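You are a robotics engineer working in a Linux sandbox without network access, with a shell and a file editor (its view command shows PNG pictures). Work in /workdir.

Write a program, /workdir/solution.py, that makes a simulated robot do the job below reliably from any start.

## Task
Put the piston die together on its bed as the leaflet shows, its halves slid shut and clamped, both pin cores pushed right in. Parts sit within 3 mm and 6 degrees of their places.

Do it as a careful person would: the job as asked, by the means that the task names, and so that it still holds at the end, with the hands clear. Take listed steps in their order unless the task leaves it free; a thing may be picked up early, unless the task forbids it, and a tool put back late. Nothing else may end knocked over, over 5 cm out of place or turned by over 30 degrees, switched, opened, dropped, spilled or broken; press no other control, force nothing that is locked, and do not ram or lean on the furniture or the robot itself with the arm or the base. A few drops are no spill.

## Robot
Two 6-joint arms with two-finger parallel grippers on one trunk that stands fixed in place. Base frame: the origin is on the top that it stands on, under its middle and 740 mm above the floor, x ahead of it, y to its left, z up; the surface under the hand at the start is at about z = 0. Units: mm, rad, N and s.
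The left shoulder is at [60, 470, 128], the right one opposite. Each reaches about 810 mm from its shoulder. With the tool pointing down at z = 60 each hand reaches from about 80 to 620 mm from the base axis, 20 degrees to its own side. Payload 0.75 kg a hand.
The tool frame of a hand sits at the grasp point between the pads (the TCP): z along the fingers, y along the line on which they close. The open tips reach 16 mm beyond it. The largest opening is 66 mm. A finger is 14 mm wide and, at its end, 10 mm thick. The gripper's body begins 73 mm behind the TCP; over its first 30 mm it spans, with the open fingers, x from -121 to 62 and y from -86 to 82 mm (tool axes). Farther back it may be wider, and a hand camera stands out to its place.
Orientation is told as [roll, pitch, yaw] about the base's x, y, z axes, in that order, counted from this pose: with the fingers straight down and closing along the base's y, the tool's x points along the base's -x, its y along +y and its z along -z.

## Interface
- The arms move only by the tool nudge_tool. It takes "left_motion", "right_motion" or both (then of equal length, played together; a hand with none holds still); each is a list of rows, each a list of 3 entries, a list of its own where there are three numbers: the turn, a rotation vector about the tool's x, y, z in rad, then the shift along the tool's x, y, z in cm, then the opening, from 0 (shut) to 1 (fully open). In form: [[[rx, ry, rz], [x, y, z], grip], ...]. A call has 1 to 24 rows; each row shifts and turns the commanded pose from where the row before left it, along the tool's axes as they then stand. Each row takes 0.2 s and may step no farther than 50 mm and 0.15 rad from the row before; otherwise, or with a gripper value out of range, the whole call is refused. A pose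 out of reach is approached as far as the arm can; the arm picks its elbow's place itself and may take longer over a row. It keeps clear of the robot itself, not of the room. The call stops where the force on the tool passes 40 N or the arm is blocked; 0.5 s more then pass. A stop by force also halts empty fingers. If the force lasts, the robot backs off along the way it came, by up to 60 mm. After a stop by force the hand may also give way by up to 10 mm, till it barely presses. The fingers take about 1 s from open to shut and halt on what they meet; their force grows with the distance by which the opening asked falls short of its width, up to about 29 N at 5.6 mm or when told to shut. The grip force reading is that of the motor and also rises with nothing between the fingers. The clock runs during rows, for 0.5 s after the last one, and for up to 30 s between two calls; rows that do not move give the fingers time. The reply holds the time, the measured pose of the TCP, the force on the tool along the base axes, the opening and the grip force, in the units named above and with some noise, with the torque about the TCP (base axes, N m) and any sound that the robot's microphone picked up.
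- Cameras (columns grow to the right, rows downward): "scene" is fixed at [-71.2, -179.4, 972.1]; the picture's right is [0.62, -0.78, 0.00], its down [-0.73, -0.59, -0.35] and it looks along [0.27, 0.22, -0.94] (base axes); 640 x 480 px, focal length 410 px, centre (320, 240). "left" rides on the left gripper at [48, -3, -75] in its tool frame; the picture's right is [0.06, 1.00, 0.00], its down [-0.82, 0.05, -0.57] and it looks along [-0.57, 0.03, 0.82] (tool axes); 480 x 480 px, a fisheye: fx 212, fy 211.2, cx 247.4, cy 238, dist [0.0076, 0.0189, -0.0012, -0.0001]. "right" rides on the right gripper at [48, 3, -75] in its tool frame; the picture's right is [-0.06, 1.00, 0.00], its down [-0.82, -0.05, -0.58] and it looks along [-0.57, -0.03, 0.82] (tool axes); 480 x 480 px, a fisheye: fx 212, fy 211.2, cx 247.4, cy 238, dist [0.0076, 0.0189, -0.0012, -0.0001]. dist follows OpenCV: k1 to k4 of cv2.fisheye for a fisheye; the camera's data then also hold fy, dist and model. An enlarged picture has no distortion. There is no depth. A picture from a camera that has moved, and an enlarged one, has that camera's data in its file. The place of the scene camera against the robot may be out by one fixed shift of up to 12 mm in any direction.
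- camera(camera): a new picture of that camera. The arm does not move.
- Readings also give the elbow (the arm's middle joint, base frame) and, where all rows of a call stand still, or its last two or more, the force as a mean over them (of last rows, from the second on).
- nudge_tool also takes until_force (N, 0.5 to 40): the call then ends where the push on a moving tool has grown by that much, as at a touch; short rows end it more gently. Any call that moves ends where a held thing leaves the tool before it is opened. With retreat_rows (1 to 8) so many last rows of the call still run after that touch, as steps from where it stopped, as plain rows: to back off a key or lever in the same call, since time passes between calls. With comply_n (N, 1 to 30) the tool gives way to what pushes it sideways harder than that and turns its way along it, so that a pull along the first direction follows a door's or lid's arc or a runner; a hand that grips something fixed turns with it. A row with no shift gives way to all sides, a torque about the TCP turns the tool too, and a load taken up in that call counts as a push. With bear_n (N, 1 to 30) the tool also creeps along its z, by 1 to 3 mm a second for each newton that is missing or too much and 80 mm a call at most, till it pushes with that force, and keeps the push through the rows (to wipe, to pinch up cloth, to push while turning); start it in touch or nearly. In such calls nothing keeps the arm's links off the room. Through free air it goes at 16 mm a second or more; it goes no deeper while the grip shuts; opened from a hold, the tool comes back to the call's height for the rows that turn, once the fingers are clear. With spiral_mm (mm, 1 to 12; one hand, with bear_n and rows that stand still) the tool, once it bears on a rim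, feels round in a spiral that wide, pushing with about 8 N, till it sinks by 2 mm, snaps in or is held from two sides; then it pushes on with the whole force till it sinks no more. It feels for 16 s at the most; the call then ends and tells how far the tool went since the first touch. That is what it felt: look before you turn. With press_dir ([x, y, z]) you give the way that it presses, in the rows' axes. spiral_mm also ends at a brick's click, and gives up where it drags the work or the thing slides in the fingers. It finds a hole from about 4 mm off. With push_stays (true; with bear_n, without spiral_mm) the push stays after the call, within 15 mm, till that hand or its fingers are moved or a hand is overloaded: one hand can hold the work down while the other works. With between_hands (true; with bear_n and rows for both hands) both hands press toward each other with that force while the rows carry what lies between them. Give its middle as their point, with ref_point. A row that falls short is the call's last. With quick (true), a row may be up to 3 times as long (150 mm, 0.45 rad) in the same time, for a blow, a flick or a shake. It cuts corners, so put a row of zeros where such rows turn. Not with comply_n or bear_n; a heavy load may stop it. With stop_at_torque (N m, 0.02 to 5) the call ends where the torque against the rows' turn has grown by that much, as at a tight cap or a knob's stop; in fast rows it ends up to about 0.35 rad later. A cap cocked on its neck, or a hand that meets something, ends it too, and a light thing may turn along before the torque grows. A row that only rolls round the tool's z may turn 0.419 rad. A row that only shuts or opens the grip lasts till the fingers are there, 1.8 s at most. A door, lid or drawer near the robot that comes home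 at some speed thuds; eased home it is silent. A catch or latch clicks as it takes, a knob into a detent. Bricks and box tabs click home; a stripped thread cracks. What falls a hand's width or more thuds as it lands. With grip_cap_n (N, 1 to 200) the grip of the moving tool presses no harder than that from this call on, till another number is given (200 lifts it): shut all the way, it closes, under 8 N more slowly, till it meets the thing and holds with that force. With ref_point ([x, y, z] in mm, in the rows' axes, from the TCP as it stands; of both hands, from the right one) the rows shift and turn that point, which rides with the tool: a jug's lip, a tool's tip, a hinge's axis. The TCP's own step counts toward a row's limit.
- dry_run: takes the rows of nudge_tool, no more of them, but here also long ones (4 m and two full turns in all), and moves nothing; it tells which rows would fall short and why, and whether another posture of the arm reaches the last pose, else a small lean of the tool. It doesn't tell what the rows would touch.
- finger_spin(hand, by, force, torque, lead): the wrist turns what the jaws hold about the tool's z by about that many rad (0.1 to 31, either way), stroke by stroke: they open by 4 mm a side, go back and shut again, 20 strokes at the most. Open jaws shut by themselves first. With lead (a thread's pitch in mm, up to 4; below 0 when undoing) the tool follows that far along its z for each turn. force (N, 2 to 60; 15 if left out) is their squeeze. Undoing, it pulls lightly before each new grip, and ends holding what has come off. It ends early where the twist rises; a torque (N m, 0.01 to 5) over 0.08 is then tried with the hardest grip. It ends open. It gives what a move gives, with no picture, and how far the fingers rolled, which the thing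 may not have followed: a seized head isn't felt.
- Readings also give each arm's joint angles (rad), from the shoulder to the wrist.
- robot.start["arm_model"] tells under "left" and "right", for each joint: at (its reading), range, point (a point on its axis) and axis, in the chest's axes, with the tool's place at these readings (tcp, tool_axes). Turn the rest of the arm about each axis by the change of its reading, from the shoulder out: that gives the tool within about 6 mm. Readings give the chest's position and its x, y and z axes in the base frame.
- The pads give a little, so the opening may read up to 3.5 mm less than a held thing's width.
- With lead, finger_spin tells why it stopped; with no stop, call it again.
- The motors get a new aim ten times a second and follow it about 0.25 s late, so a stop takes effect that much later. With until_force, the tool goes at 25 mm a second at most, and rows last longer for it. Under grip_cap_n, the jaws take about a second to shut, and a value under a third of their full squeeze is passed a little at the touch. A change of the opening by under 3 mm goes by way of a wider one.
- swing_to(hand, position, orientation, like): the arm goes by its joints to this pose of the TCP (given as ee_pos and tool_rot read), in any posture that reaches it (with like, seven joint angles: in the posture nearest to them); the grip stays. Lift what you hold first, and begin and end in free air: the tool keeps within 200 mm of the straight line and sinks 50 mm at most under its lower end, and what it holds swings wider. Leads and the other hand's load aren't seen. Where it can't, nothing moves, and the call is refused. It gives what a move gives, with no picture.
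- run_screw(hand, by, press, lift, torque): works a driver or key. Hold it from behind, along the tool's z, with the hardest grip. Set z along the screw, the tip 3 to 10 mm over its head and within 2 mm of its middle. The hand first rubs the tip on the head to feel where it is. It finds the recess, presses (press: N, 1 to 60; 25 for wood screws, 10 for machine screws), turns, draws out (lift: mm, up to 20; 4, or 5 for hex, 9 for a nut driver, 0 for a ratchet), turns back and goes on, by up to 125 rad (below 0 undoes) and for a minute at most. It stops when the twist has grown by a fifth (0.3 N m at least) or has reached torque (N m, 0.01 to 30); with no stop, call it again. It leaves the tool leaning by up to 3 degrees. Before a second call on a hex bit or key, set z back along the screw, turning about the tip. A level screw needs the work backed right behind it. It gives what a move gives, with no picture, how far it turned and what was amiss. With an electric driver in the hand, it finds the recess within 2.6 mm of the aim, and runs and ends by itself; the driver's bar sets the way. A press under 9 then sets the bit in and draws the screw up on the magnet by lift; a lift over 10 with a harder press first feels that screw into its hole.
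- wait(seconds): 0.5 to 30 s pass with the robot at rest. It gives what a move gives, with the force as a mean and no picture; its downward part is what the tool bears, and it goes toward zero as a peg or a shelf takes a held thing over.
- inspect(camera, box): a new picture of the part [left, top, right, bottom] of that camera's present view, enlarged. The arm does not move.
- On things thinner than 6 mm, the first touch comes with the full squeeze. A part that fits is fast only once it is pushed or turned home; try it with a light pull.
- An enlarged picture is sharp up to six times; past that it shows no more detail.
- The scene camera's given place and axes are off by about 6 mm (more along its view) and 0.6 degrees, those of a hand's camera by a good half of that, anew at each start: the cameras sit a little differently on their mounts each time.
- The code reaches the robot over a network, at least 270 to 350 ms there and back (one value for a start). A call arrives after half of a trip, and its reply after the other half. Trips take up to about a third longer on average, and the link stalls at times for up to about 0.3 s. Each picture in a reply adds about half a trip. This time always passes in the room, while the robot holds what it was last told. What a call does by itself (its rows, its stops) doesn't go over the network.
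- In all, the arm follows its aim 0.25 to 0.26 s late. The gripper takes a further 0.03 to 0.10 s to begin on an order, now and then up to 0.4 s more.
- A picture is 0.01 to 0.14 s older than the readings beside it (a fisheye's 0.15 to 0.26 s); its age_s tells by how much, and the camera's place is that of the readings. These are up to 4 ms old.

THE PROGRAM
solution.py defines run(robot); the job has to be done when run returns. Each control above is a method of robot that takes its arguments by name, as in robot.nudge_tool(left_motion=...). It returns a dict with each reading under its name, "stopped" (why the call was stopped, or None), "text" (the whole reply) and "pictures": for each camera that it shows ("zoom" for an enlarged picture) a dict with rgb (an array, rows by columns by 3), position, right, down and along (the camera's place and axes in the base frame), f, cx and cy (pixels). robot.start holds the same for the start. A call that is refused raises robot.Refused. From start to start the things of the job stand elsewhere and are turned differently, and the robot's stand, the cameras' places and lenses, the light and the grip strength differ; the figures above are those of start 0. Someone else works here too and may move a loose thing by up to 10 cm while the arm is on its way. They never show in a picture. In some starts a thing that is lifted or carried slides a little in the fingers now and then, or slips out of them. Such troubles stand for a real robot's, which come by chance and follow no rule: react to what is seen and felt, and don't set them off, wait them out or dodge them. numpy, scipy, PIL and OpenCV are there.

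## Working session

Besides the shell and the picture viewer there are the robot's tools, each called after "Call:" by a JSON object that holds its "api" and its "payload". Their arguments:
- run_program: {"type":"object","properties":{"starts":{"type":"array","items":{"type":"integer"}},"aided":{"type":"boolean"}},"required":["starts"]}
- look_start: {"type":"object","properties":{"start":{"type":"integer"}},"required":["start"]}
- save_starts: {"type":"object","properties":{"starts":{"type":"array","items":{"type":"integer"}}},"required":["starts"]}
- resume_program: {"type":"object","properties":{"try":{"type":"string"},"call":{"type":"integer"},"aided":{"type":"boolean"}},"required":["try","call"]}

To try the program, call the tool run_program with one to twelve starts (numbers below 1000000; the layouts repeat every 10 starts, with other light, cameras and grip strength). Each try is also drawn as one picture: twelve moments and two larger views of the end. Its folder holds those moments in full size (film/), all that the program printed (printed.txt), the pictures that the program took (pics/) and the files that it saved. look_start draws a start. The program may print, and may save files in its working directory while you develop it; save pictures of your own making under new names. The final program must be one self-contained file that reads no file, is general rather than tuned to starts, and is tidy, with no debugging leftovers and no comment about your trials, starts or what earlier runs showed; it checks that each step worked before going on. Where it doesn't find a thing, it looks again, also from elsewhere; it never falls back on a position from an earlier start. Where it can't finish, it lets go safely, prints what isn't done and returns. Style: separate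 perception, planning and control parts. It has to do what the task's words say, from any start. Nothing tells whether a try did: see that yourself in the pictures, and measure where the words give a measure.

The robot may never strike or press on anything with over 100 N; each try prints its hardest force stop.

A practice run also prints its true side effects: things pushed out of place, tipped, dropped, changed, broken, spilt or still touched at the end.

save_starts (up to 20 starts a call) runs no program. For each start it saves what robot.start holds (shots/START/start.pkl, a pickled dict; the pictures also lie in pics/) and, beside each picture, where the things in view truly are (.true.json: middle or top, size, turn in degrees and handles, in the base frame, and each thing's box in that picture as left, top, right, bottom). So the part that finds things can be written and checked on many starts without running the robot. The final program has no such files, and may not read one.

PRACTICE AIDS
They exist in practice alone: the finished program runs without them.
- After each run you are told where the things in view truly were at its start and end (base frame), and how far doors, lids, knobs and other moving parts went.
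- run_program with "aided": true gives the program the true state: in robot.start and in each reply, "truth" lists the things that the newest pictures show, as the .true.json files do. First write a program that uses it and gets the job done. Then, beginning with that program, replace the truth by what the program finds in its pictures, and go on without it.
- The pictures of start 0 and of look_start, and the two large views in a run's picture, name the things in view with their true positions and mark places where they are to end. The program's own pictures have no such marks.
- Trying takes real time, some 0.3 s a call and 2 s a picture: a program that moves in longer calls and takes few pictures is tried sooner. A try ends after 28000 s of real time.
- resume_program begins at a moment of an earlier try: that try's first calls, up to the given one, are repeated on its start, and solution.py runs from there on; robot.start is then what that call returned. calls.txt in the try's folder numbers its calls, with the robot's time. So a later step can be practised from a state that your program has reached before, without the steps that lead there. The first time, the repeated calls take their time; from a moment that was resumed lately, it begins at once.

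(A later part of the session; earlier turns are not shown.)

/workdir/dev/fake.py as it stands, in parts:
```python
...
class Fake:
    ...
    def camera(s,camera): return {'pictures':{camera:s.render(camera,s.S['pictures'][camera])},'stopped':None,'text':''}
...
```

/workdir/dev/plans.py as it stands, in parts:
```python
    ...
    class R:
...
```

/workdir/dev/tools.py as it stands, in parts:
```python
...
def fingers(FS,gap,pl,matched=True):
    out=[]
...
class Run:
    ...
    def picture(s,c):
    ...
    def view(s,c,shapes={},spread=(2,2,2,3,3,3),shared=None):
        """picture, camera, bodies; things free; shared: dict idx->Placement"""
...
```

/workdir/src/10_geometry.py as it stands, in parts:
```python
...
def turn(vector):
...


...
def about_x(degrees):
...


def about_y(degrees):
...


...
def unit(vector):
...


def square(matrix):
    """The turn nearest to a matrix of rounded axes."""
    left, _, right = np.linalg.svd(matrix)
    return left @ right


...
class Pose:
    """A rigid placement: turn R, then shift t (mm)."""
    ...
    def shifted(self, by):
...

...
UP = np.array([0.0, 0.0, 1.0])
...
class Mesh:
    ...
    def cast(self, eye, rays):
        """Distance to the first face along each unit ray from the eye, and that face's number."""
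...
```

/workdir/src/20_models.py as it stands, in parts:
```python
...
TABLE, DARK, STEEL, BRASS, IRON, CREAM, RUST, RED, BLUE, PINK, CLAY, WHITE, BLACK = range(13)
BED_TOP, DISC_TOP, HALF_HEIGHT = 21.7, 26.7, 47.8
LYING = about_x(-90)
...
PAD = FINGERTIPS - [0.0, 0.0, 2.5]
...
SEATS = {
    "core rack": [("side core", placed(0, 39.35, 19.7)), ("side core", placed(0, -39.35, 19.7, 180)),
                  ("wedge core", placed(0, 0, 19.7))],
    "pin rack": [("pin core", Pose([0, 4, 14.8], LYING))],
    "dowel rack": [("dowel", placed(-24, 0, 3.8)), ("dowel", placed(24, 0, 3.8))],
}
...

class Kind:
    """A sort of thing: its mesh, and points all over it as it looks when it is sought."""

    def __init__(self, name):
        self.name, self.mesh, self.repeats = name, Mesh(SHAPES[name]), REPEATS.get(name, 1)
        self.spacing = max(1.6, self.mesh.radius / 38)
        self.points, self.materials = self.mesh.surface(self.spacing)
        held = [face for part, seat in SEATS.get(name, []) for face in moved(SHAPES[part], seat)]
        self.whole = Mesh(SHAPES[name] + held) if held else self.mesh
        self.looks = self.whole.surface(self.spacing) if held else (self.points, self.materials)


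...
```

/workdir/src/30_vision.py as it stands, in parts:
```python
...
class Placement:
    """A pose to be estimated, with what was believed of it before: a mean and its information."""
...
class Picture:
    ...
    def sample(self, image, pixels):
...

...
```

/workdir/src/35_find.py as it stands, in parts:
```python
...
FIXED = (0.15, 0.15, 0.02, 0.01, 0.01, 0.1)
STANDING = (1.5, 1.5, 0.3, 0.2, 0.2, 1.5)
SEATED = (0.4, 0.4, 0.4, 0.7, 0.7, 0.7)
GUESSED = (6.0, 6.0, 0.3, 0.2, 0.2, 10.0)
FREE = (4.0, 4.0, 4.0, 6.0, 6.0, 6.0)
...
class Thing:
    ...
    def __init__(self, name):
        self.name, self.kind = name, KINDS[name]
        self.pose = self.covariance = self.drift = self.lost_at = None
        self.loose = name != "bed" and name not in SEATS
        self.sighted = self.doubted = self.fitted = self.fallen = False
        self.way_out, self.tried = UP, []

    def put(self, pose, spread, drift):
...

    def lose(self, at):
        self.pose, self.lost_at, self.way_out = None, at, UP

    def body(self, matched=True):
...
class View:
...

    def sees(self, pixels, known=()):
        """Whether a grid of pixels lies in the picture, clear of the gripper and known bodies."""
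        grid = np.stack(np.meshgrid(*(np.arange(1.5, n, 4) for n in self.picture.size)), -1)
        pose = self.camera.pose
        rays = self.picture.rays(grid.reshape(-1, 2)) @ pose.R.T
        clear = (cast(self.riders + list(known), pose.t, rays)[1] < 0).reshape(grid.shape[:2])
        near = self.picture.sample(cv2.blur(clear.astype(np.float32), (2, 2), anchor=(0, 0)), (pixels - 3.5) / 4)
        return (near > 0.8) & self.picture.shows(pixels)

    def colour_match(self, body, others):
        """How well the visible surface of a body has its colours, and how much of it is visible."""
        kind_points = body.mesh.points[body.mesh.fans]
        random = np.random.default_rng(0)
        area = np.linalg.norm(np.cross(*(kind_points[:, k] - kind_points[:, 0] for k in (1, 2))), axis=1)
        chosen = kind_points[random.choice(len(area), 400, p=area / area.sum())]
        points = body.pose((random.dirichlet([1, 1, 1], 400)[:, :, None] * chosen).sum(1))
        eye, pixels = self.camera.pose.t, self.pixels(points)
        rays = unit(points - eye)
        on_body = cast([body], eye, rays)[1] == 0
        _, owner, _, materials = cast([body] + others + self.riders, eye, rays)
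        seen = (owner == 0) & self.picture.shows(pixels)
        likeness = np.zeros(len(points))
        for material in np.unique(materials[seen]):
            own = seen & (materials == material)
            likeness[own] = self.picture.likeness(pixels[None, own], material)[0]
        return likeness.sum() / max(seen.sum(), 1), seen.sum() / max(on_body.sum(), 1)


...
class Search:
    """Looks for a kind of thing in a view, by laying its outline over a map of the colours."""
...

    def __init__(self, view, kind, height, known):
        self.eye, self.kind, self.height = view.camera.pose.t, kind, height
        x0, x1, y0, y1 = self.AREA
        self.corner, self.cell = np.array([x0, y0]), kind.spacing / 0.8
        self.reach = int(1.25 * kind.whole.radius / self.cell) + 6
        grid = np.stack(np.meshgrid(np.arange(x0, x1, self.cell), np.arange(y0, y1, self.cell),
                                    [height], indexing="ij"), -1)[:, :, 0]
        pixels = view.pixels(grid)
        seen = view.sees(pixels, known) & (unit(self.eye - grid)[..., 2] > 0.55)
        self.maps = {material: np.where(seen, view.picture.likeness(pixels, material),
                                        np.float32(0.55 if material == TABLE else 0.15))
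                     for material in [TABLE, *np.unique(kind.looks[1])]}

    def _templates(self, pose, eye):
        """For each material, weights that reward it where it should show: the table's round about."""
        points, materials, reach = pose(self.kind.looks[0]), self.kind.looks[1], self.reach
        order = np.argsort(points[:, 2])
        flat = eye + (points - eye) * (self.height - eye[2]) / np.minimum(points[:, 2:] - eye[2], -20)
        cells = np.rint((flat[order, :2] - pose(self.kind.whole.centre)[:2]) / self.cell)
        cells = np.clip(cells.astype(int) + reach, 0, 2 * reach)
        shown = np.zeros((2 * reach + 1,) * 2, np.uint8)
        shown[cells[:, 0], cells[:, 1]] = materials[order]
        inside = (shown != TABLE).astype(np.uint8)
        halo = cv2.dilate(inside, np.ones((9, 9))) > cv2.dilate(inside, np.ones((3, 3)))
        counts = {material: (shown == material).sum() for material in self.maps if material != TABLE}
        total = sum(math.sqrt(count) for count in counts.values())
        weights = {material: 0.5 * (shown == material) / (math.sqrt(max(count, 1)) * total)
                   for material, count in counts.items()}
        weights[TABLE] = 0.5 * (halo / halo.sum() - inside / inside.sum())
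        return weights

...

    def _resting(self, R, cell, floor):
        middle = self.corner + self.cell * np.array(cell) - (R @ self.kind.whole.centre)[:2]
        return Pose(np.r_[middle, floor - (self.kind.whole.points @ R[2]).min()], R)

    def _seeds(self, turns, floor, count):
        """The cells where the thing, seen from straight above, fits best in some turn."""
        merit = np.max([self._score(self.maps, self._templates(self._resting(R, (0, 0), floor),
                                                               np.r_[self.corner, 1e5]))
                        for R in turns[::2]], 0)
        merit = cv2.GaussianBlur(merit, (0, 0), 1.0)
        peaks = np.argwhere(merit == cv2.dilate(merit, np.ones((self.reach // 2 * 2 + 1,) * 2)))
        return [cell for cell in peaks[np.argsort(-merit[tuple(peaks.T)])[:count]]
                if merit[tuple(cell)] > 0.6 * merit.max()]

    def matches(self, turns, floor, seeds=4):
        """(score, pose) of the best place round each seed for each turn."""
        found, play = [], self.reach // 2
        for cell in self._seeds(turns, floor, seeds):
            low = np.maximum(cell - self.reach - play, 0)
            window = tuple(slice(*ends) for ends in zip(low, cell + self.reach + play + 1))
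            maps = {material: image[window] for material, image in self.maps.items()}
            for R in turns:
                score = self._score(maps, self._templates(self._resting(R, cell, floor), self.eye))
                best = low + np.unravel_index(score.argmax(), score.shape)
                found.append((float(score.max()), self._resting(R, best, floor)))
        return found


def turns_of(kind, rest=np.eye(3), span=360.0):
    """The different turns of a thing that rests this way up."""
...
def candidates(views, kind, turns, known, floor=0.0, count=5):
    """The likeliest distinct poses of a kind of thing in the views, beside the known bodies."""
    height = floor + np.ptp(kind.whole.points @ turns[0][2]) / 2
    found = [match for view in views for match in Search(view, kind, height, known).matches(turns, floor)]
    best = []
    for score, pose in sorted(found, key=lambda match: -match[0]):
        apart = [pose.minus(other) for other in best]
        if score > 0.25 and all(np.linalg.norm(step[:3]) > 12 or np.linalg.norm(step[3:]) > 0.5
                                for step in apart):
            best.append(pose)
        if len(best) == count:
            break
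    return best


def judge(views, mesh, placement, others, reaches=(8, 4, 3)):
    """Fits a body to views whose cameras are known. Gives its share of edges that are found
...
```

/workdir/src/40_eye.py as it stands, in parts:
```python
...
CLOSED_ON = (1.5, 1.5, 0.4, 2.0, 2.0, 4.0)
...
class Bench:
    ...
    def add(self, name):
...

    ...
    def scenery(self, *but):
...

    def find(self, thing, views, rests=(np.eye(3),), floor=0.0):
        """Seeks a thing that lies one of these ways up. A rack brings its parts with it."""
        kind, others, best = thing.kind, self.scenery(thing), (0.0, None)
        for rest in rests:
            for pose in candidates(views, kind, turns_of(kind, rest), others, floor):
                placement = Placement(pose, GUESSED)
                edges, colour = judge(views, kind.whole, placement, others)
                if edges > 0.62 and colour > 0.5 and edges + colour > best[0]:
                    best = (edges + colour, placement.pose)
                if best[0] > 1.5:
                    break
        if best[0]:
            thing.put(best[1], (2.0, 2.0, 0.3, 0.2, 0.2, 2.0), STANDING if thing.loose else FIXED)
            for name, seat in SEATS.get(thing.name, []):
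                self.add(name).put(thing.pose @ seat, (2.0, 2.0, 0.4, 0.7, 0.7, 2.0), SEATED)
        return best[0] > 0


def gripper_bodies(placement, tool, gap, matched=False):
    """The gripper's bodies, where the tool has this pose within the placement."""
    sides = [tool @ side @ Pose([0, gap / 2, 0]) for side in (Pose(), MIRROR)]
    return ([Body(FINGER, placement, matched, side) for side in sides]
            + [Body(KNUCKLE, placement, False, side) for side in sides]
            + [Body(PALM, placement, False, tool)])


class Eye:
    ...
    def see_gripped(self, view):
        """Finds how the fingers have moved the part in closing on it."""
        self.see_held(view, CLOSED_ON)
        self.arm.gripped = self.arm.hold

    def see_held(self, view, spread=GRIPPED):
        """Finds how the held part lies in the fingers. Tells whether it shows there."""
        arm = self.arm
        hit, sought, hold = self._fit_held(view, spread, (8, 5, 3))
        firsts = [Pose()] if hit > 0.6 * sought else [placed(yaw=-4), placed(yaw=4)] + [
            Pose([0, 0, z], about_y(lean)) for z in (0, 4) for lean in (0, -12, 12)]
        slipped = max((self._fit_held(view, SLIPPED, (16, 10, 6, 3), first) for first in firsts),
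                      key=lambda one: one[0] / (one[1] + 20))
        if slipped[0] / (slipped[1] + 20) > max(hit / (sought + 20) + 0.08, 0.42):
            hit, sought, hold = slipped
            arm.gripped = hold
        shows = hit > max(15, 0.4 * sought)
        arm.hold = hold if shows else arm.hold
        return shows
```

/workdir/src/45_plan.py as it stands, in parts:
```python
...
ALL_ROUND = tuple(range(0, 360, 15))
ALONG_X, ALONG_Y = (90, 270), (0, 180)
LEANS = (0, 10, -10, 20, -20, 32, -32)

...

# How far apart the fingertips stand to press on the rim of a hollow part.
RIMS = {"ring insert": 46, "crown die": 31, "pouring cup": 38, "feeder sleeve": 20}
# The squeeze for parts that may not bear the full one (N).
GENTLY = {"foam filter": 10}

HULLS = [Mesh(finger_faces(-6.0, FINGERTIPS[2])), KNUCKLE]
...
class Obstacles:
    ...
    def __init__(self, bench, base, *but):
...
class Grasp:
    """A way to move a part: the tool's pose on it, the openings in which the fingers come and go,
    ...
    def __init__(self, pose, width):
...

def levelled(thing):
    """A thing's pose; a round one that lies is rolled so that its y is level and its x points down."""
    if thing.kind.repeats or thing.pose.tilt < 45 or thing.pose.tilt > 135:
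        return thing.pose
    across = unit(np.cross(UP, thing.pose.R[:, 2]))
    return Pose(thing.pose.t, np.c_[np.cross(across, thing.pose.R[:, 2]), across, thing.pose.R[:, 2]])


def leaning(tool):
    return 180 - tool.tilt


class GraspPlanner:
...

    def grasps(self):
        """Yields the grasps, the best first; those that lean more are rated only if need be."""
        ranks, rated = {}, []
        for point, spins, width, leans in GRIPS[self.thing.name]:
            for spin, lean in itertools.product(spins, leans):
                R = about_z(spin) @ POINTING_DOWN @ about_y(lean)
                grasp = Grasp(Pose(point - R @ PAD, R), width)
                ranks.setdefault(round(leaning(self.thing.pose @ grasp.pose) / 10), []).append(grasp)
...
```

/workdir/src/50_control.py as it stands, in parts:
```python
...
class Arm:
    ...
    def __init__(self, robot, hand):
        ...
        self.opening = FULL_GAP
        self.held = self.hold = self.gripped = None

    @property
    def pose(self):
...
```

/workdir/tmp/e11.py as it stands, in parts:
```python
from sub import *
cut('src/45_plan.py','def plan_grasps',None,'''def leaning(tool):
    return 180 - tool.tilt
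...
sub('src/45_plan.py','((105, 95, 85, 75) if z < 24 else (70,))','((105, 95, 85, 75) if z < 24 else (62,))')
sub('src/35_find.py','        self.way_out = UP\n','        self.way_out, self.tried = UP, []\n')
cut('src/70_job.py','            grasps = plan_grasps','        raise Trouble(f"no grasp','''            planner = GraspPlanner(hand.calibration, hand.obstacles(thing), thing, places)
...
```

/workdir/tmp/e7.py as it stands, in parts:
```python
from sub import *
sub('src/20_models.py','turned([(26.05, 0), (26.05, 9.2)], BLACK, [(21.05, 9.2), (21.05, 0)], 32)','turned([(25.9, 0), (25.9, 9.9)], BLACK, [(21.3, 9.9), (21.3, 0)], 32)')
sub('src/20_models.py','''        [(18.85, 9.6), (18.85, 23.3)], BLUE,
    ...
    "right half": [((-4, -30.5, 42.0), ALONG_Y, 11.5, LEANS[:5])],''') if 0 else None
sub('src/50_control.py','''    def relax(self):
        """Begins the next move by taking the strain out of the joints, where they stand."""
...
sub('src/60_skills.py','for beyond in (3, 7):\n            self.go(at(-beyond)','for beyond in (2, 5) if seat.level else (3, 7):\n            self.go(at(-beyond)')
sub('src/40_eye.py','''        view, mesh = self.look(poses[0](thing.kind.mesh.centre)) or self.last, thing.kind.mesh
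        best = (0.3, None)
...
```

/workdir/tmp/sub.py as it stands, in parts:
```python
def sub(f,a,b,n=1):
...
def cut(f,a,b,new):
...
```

```bash
cd /workdir && cp -r src tmp/src_030 && cd tmp && cat > e1.py <<'E'
from sub import *
# ---------------- geometry
sub('src/10_geometry.py','''def square(matrix):''','''def pointed(R, direction, share=1.0):
    """The axes R, turned by a share of the shortest way that lays their z along a direction."""
    axis = np.cross(R[:, 2], direction)
    return turn(share * unit(axis) * math.atan2(np.linalg.norm(axis), R[:, 2] @ direction)) @ R


def square(matrix):''')
# ---------------- models
sub('src/20_models.py','''

class Kind:''','''
# The other ways up in which a part that has fallen may lie, and the parts whose two ends are alike.
TOPPLED = {"side core": [about_x(90), LYING], "wedge core": [LYING], "clamp": [about_y(90), LYING],
           "pin core": [LYING, about_x(180)], "dowel": [LYING], "foam filter": [LYING],
           "pouring cup": [about_x(-81.8)], "feeder sleeve": [LYING]}
REVERSIBLE = ("dowel", "foam filter", "feeder sleeve")


class Kind:''')
# ---------------- find
sub('src/35_find.py','''STANDING = (1.5, 1.5, 0.3, 0.2, 0.2, 1.5)
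''','''STANDING = (1.5, 1.5, 0.1, 0.1, 0.1, 1.5)
SLIDING = (0.3, 0.4, 0.02, 0.02, 0.02, 0.5)
''')
sub('src/35_find.py','''        self.pose = self.covariance = self.drift = self.lost_at = None''','''        self.pose = self.covariance = self.drift = self.former = self.lost_at = None''')
sub('src/35_find.py','''    def lose(self, at):
        self.pose, self.lost_at, self.way_out = None, at, UP
''','''    def lift(self):
        self.former, self.pose = self.pose or self.former, None

    def lose(self, at, fallen=False):
        self.lift()
        self.lost_at, self.way_out, self.fallen, self.tried = at, UP, self.fallen or fallen, []
''')
cut('src/35_find.py','    def sees(self','    def colour_match','''    def backdrop(self, pixels, known, floor):
        """Where, in a grid of pixels, a floor of this height should show beside the gripper and
        the known bodies, and how much the picture is like that floor there."""
        grid = np.stack(np.meshgrid(*(np.arange(1.5, n, 4) for n in self.picture.size)), -1)
        pose = self.camera.pose
        rays = self.picture.rays(grid.reshape(-1, 2)) @ pose.R.T
        depth, owner, _, materials = cast(self.riders + list(known), pose.t, rays)
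        height = np.where(owner < 0, 0.0, pose.t[2] + depth * rays[:, 2]) - floor
        on_floor = (owner < 0) & (floor == 0) | (owner >= len(self.riders)) & (floor > 0) & (abs(height - 3) < 6)
        share, likeness = 0.0, 0.0
        for material in np.unique(np.r_[TABLE, materials[on_floor]]):
            own = np.float32(on_floor & (materials == material)).reshape(grid.shape[:2])
            own = self.picture.sample(cv2.blur(own, (2, 2), anchor=(0, 0)), (pixels - 3.5) / 4)
            share, likeness = share + own, np.maximum(likeness, (own > 0) * self.picture.likeness(pixels, material))
        return (share > 0.8) & self.picture.shows(pixels), likeness

''')
cut('src/35_find.py','    def __init__(self, view, kind, height, known):','        x0, x1, y0, y1','''    def __init__(self, view, kind, floor, height, known):
        self.eye, self.kind, self.floor, self.height = view.camera.pose.t, kind, floor, height
''')
cut('src/35_find.py','        seen = view.sees(pixels, known) &','    def _templates','''        seen, bare = view.backdrop(pixels, known, floor)
        seen &= unit(self.eye - grid)[..., 2] > 0.55
        self.maps = {material: np.where(seen, view.picture.likeness(pixels, material), np.float32(0.15))
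                     for material in np.unique(kind.looks[1])}
        self.maps[TABLE] = np.where(seen, bare, np.float32(0.55))

''')
sub('src/35_find.py',"the table's round about.","the floor's round about.")
sub('src/35_find.py','''    def _resting(self, R, cell, floor):''','''    def _resting(self, R, cell):''')
sub('src/35_find.py','''np.r_[middle, floor - (''','''np.r_[middle, self.floor - (''')
sub('src/35_find.py','''    def _seeds(self, turns, floor, count):''','''    def _seeds(self, turns, count):''')
sub('src/35_find.py','''self._templates(self._resting(R, (0, 0), floor),
                                                               np.r_[self.corner, 1e5]))''','''self._templates(self._resting(R, (0, 0)), np.r_[self.corner, 1e5]))''')
sub('src/35_find.py','''    def matches(self, turns, floor, seeds=4):''','''    def matches(self, turns, seeds=4):''')
sub('src/35_find.py','''self._seeds(turns, floor, seeds)''','''self._seeds(turns, seeds)''')
sub('src/35_find.py','''self._resting(R, cell, floor), self.eye''','''self._resting(R, cell), self.eye''')
sub('src/35_find.py','''self._resting(R, best, floor)''','''self._resting(R, best)''')
sub('src/35_find.py','''Search(view, kind, height, known).matches(turns, floor)]''','''Search(view, kind, floor, height, known).matches(turns)]''')
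sub('src/35_find.py','''        seen = view.sees(pixels, known)
        paper = paper + seen * (view.picture.likeness(pixels, CREAM) - view.picture.likeness(pixels, TABLE))''','''        seen, bare = view.backdrop(pixels, known, 0.0)
        paper = paper + seen * (view.picture.likeness(pixels, CREAM) - bare)''')
# ---------------- eye
cut('src/40_eye.py','    def find(self, thing','def gripper_bodies','''    def _likeliest(self, thing, views, poses, spread):
        """The merit and the fitted pose of the best of some guesses; no merit, if none holds."""
        others, best = self.scenery(thing), (0.0, None)
        for pose in poses:
            placement = Placement(pose, spread)
            edges, colour = judge(views, thing.kind.whole, placement, others)
            if edges > 0.62 and colour > 0.45 and edges + colour > best[0]:
                best = (edges + colour, placement.pose)
            if best[0] > 1.5:
                break
        return best

    def find(self, thing, views):
        """Seeks a thing that stands on the table. A rack brings its parts with it."""
        kind = thing.kind
        merit, pose = self._likeliest(
            thing, views, candidates(views, kind, turns_of(kind), self.scenery(thing)), GUESSED)
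        if merit:
            thing.put(pose, FOUND, STANDING if thing.loose else FIXED)
            for name, seat in SEATS.get(thing.name, []):
                self.add(name).put(thing.pose @ seat, (2.0, 2.0, 0.4, 0.7, 0.7, 2.0), SEATED)
        return merit > 0

    def find_again(self, thing, views, places):
        """Seeks a part at some likely places, and any way up on the table, the bed and the die."""
        kind, known = thing.kind, self.scenery(thing)
        rests = TOPPLED.get(thing.name, []) + [np.eye(3)] * (thing.name not in UNSTEADY)
        floors = [0.0] + [BED_TOP, BED_TOP + HALF_HEIGHT] * thing.fallen
        merit, pose = self._likeliest(thing, views, places, (2.0, 2.0, 1.0, 2.0, 2.0, 3.0))
        if merit > 1.3:
            thing.put(pose, (1.5, 1.5, 1.0, 2.0, 2.0, 2.0), SEATED)
            return True
        guesses = [candidates(views, kind, turns_of(kind, rest), known, floor, 3)
                   for floor in floors for rest in rests]
        for spread, drift, least in ((GUESSED, STANDING, 1.25), (FREE, SEATED, 1.35))[:1 + thing.fallen]:
            merit, pose = max((self._likeliest(thing, views, poses, spread) for poses in guesses),
                              key=lambda one: one[0])
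            if merit > least:
                thing.put(pose, np.minimum(spread, 3.0), drift)
                return True
        return False


''')
sub('src/20_models.py','''REVERSIBLE =''','''UNSTEADY = ("side core", "wedge core", "pin core")
REVERSIBLE =''')
sub('src/20_models.py','''# The other ways up in which a part that has fallen may lie, and the parts whose two ends are alike.''','''# The other ways up in which a part may lie, the parts that can't stand, and those with like ends.''')
sub('src/35_find.py','''GUESSED =''','''FOUND = (2.0, 2.0, 0.3, 0.2, 0.2, 2.0)
GUESSED =''')
sub('src/40_eye.py','''        self.see_held(view, CLOSED_ON)
        self.arm.gripped = self.arm.hold
''','''        self.see_held(view, CLOSED_ON)
        self.arm.gripped, self.arm.slid = self.arm.hold, False
''')
sub('src/40_eye.py','''        """Finds how the held part lies in the fingers. Tells whether it shows there."""''','''        """Finds how the held part lies in the fingers, and whether it has slid there."""''')
sub('src/40_eye.py','''            arm.gripped = hold
        shows = hit > max(15, 0.4 * sought)
        arm.hold = hold if shows else arm.hold
        return shows''','''            arm.gripped, arm.slid = hold, True
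        if hit > max(15, 0.4 * sought):
            arm.hold = hold
        else:
            arm.slid = True''')
sub('src/50_control.py','''        self.held = self.hold = self.gripped = None
''','''        self.held = self.hold = self.gripped = None
        self.slid = False
''')
# ---------------- plan
cut('src/45_plan.py','LEANS = (0','# How far apart','''LEANS = (0, 10, -10, 20, -20, 32, -32, 41, -41, 49, -49)

# For each part: where the fingertips close on it, at which turns about its z, its width there,
# and the leans of the hand about the line of closing.
GRIPS = {
    "side core": [((0, 11.8, 21.0), ALONG_Y, 10.9, LEANS[:7]), ((0, 10.0, 20.0), ALONG_X, 35.0, LEANS[7:])],
    "wedge core": [((0, 0, 15.0), ALONG_X, 38.2, LEANS)],
    "left half": [((-6, 30.5, 42.0), (0,), 11.5, LEANS[:5]), ((-1, 30.5, 42.0), (180,), 11.5, LEANS[:5])],
    "right half": [((-6, -30.5, 42.0), (0,), 11.5, LEANS[:5]), ((-1, -30.5, 42.0), (180,), 11.5, LEANS[:5])],
    "clamp": [((0, 0, 26.5), ALONG_X, 15.8, LEANS), ((0, 0, 24.0), ALONG_Y, 30.0, LEANS)],
    "pin core": [((0, 0, 12.0), ALONG_Y, 21.2, [90 + lean for lean in LEANS])],
    "dowel": [((0, 0, 20.5), ALL_ROUND, 9.9, LEANS)],
    "ring insert": [((0, 0, 7.0), ALL_ROUND, 51.8, LEANS[:5])],
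    "foam filter": [((0, 0, 13.5), ALL_ROUND, 24.0, LEANS)],
    "crown die": [((0, 0, 16.0), ALL_ROUND, 37.7, LEANS[:7])],
    "pouring cup": [((0, 0, 35.0), ALL_ROUND, 41.5, LEANS)],
    "feeder sleeve": [((0, 0, 23.0), ALL_ROUND, 26.1, LEANS)],
}

''')
sub('src/45_plan.py','GENTLY = {"foam filter": 10}','GENTLY = {"foam filter": 20}')
cut('src/45_plan.py','def levelled(thing):','def leaning','''def readings_of(thing):
    """The poses that a thing may be taken to have. A round one that lies is rolled so that its y
    is level, and may be taken by either end if they are alike."""
    pose, kind = thing.pose, thing.kind
    if kind.repeats or not 45 < pose.tilt < 135:
        return [pose]
    across = unit(np.cross(UP, pose.R[:, 2]))
    pose = Pose(pose.t, np.c_[np.cross(across, pose.R[:, 2]), across, pose.R[:, 2]])
    return [pose] + [pose @ Pose(2 * kind.mesh.centre, about_x(180))] * (thing.name in REVERSIBLE)


''')
sub('src/45_plan.py','''    def grasps(self):''','''    def _off_the_floor(self, pose):
        """A grasp's pose, raised if its fingertips would come too near what the thing lies on."""
        thing, tool = self.thing, self.thing.pose @ pose
        lack = thing.pose(thing.kind.mesh.points)[:, 2].min() + 1.8 - tool(HULLS[0].points)[:, 2].min()
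        return thing.pose.inverse @ tool.shifted(UP * np.clip(lack, 0, 4))

    def grasps(self):''')
sub('src/45_plan.py','''Grasp(Pose(point - R @ PAD, R), width)''','''Grasp(self._off_the_floor(Pose(point - R @ PAD, R)), width)''')
E
python e1.py && cd .. && cat dev/plans.py dev/truth.py dev/smoke.py dev/fake.py
```

```text
"""plans.py layouts...: plans every grasp from the true poses."""
exec(open('/workdir/dev/env.py').read()); exec(open('/workdir/dev/truth.py').read()); exec(open('/workdir/dev/fake.py').read())
import time
def make(n):
    S=pickle.load(open(f'/workdir/shots/{n}/start.pkl','rb'))
    class R:
        start=S
        class Refused(Exception): pass
        def swing_to(s,**k): return S
    Eye.measure_fingers=lambda s,p:None; Arm.can_follow=lambda s,p:True; Hand.park=lambda s:None
    job=Job(R()); T=true_poses(n); job.bench.bed.pose=T[0][1]
    for nm,p in T[1:]: job.bench.add(nm).put(p,SEATED,SEATED)
    job.bench.leaflet=placed(*LEAF[n%10][:2],0,LEAF[n%10][2]); return job
if __name__=='__main__':
  for n in map(int,sys.argv[1:]):
    job=make(n); out=[]; t0=time.time()
    for seat in job.seats:
        try: t,h,g=job.choose(seat)[:3]; out.append(f'{h.arm.hand[0]}{g.cost:.0f}/{180-(t.pose@g.pose).tilt:.0f}')
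        except Trouble as e: out.append('NONE:'+seat.label); t=[t for t in job.named(seat.name) if not t.fitted][0]
        t.put(seat.pose,SEATED,SEATED); t.fitted=True
    print(n,' '.join(out),f'{time.time()-t0:.0f}s',flush=True)
import json,pickle
MESH={k:Mesh(v) for k,v in SHAPES.items()}
def true_poses(start,T=None):
    T=T or json.load(open(f'/workdir/shots/{start%10}/pics/000_scene.true.json'))['things']; dy=T[2]['centre'][1]-320; out=[]
    out.append(('bed',placed(210,dy)))
    for n,p in (('core rack',placed(275,320+dy)),('pin rack',placed(170,286+dy)),('pin rack',placed(170,-286+dy,0,180)),('dowel rack',placed(230,-385+dy))):
        out.append((n,p)); out+=[(k,p@s) for k,s in SEATS[n]]
    for t in T:
        n=t['name']; x,y,z=t['centre']; yaw=t['yaw']+90
        if n=='left die half': out.append(('left half',placed(x,y,0,yaw)@Pose([12,-22,0])))
        elif n=='right die half': out.append(('right half',placed(x,y,0,yaw)@Pose([12,22,0])))
        elif n=='die clamp': out.append(('clamp',placed(x,y,0,yaw)))
        elif n=='crown die': out.append((n,placed(x,y,0,yaw)@Pose([-5,0,0])))
        elif n in SHAPES and n not in('side core','wedge core','pin core','dowel'): out.append((n,placed(x,y,0,yaw)))
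    return out
def grip_bodies(gap,pl,off=Pose(),matched=False):
    out=[]
    for m in (Pose(),MIRROR):
        o=off@m@Pose([0,gap/2,0]); out+=[Body(FINGER,pl,matched,o),Body(KNUCKLE,pl,False,o)]
    return out+[Body(PALM,pl,False,off)]
"""smoke.py START FIRST LAST [python code]: runs seats FIRST..LAST-1 on the fake; earlier parts are teleported."""
import sys,os,time
exec(compile(open('/workdir/solution.py').read(),'solution.py','exec')); exec(open('/workdir/dev/truth.py').read()); exec(open('/workdir/dev/fake.py').read())
os.makedirs('/tmp/fake'+sys.argv[1],exist_ok=True); os.chdir('/tmp/fake'+sys.argv[1]); t0=time.time(); F=Fake(int(sys.argv[1])); first,last=int(sys.argv[2]),int(sys.argv[3])
_L=robot=Log(F); robot.base=0; job=Job(robot); job.survey(); BED=F.things[0][1]; ATTEMPTS=4
def true_seat(seat): return BED@{'bed_frame':Pose(),'die_frame':placed(0,0,BED_TOP),'crown_frame':placed(0,0,BED_TOP+48)}[seat.frame.__name__]@seat.local
for seat in job.seats[:first]:
    t=[t for t in job.named(seat.name) if not t.fitted][0]; th=min([x for x in F.things if x[0]==seat.name],key=lambda x:np.linalg.norm(x[1].t-t.pose.t))
    th[1]=true_seat(seat); t.put(seat.pose,SEATED,SEATED); t.fitted=True
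def hook(s,h,what,th=None):
    if what=='release':
        for seat in job.seats:
            P=true_seat(seat); d=th[1].t-P.t
            if seat.name==th[0] and np.linalg.norm(d)<13 and (th[0]!='side core' or abs((P.inverse@th[1]).yaw)<90):
                rep=KINDS[th[0]].repeats; th[1]=P@placed(yaw=round((P.inverse@th[1]).yaw/180)*180 if rep==2 else 0); print('FAKE seated from',d); return
        th[1]=th[1].shifted([0,0,max(0,-th[1](KINDS[th[0]].points)[:,2].min())]); print('FAKE released at',th[1].t,th[1].tilt)
F.hook=hook
if len(sys.argv)>4: exec(sys.argv[4])
for n,seat in list(enumerate(job.seats))[first:last]:
    print('==',n,seat.label,_calls(),f'cpu={time.process_time():.0f}'); print(job.complete(seat))
print('sim',F.t,'real',time.time()-t0)
"""A kinematic stand-in for the robot, drawn with my own meshes; for smoke tests only."""
import pickle,copy
class Fake:
    class Refused(Exception): pass
    def __init__(s,start,seed=0,err=1.0):
        S=pickle.load(open(f'/workdir/shots/{start}/start.pkl','rb')); s.S=S; s.rng=np.random.default_rng(seed); s.t=0; s.tag=''; s.calls=0
        s.things=[[n,p] for n,p in true_poses(start)]+[['leaflet',placed(*LEAF[start%10][:2],0,LEAF[start%10][2])]]
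        s.L={h:Linkage(S,h) for h in ('left','right')}; s.off={h:s.rng.normal(size=6)*[.01,.01,.01,.02,.02,.02]*err for h in s.L}
        s.q={h:s.L[h].inverse(read_tool(S,h),np.array(S[h+'_joint angles'])[s.L[h].moving]) for h in s.L}; s.cmd={h:read_tool(S,h) for h in s.L}
        s.mount={h:read_tool(S,h).inverse@read_camera(S['pictures'][h]) for h in s.L}; s.gap={h:66. for h in s.L}; s.held={h:None for h in s.L}; s.W=np.array([2.3,14,8,3.5,4.5,2.7])/1000
        s.start={**S,**s.read(),'pictures':{h:s.camera(camera=h)['pictures'][h] for h in s.L}}; s.hook=None
    def true(s,h): return s.L[h].forward(s.q[h]+s.off[h])[0]
    def read(s,text=''):
        r={'stopped':None,'text':text,'t':s.t,'pictures':{}}
        for h in s.L:
            T=s.L[h].forward(s.q[h])[0]; r[h+'_ee_pos']=T.t.tolist(); r[h+'_tool_rot']=Rotation.from_matrix(T.R@POINTING_DOWN.T).as_euler('xyz').tolist()
            r[h+'_joint angles']=np.insert(s.q[h],2,0).tolist(); r[h+'_finger_gap']=s.gap[h]; r[h+'_contact_force']=[0,0,0]; r[h+'_grasp_force']=0
        return r
    def swing_to(s,**k): return s.read()
    def dry_run(s,**k): return {'text':'every row is in reach','stopped':None}
    def wait(s,seconds): return s.read()
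    def nudge_tool(s,left_motion=None,right_motion=None,**k):
        s.calls+=1; text=''
        for h,rows in (('left',left_motion),('right',right_motion)):
            if not rows: continue
            assert 1<=len(rows)<=24
            for rv,sh,g in rows:
                assert np.linalg.norm(rv)<=.15 and np.linalg.norm(sh)<=5 and 0<=g<=1
                s.cmd[h]=s.cmd[h]@Pose(np.array(sh)*10,turn(rv)); aim=s.L[h].inverse(s.cmd[h],s.q[h]); lim=np.clip(aim,*s.L[h].range.T)
                if np.linalg.norm(s.L[h].forward(lim)[0].minus(s.cmd[h])*[1,1,1,100,100,100])>3: text='out of reach'; print('FAKE: out of reach',h,s.cmd[h].t,aim); s.cmd[h]=s.L[h].forward(s.q[h])[0]; break
                old=s.q[h]; s.q[h]=np.clip(old,aim-s.W,aim+s.W); T=s.true(h); s.t+=.2
                if s.held[h]:
                    s.held[h][0][1]=T@s.held[h][1]
                    if s.hook: s.hook(s,h,'carry')
                    if s.held[h] and g*66>s.gap[h]+.3: th=s.held[h][0]; s.held[h]=None; s.hook and s.hook(s,h,'release',th)
                if not s.held[h]:
                    was=s.gap[h]; s.gap[h]=g*66
                    for th in s.things if g*66<was-1 else []:
                        if th[0] in SEATS or th[0] in('bed','leaflet'): continue
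                        p=(T.inverse@th[1])(KINDS[th[0]].points); p=p[(p[:,2]<16)&(p[:,0]>-1.5)&(p[:,0]<10)&(abs(p[:,1])<was/2+.5)]
                        if len(p)>3 and np.ptp(p[:,1])>g*66:
                            s.gap[h]=np.ptp(p[:,1]); s.held[h]=(th,(T.inverse@th[1]).shifted([0,-(p[:,1].max()+p[:,1].min())/2,0])); break
                if s.hook: s.hook(s,h,'row')
        s.t+=.85; return s.read(text)
    def render(s,h,d):
        T=s.true(h); cam=T@s.mount[h]; pc=Picture({**d,'rgb':np.zeros((480,480,3),np.uint8)}); u=np.stack(np.meshgrid(np.arange(480),np.arange(480)),-1).reshape(-1,2); rays=pc.rays(u)@cam.R.T
        depth,own,nrm,mat=cast([Body(KINDS[n].mesh,Placement(p)) for n,p in s.things]+gripper_bodies(Placement(T),Pose(),s.gap[h]),cam.t,rays)
        C=np.array([COLOURS[m][0] for m in range(13)])[mat]+[5.1,.17,.34]; C[own>=0,0]+=.35*(nrm[own>=0]@[.3,.4,.87])-.2; C[own>=len(s.things),0]=3.6
        g=C[:,0]-(C[:,1]-C[:,2])/3; im=(np.exp(np.c_[g+C[:,1],g,g-C[:,2]])-12).reshape(480,480,3); im[~pc.shows(u,0).reshape(480,480)]=0
        im=cv2.GaussianBlur(im,(0,0),.7)+s.rng.normal(size=im.shape)*1.5; c=s.L[h].forward(s.q[h])[0]@s.mount[h]; s.t+=.5
        return {**d,'rgb':np.clip(im,0,255).astype(np.uint8),'position':c.t,'right':c.R[:,0],'down':c.R[:,1],'along':c.R[:,2]}
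    def camera(s,camera): return {'pictures':{camera:s.render(camera,s.S['pictures'][camera])},'stopped':None,'text':''}
    def inspect(s,camera,box):
        pc=Picture(s.S['pictures'][camera]); r=pc.rays([box[:2],box[2:]]); r=r[:,:2]/r[:,2:]; f=480/np.ptp(r,axis=0).max()
        return {'pictures':{'zoom':s.render(camera,dict(f=f,cx=240-f*r[:,0].mean(),cy=240-f*r[:,1].mean()))},'stopped':None,'text':''}
LEAF=[(415,97,7),(456,8,0),(441,58,-6),(421,156,-2),(375,111,-6),(415,-137,1),(367,153,-14),(450,-110,0),(433,43,3),(411,102,-7)]
```

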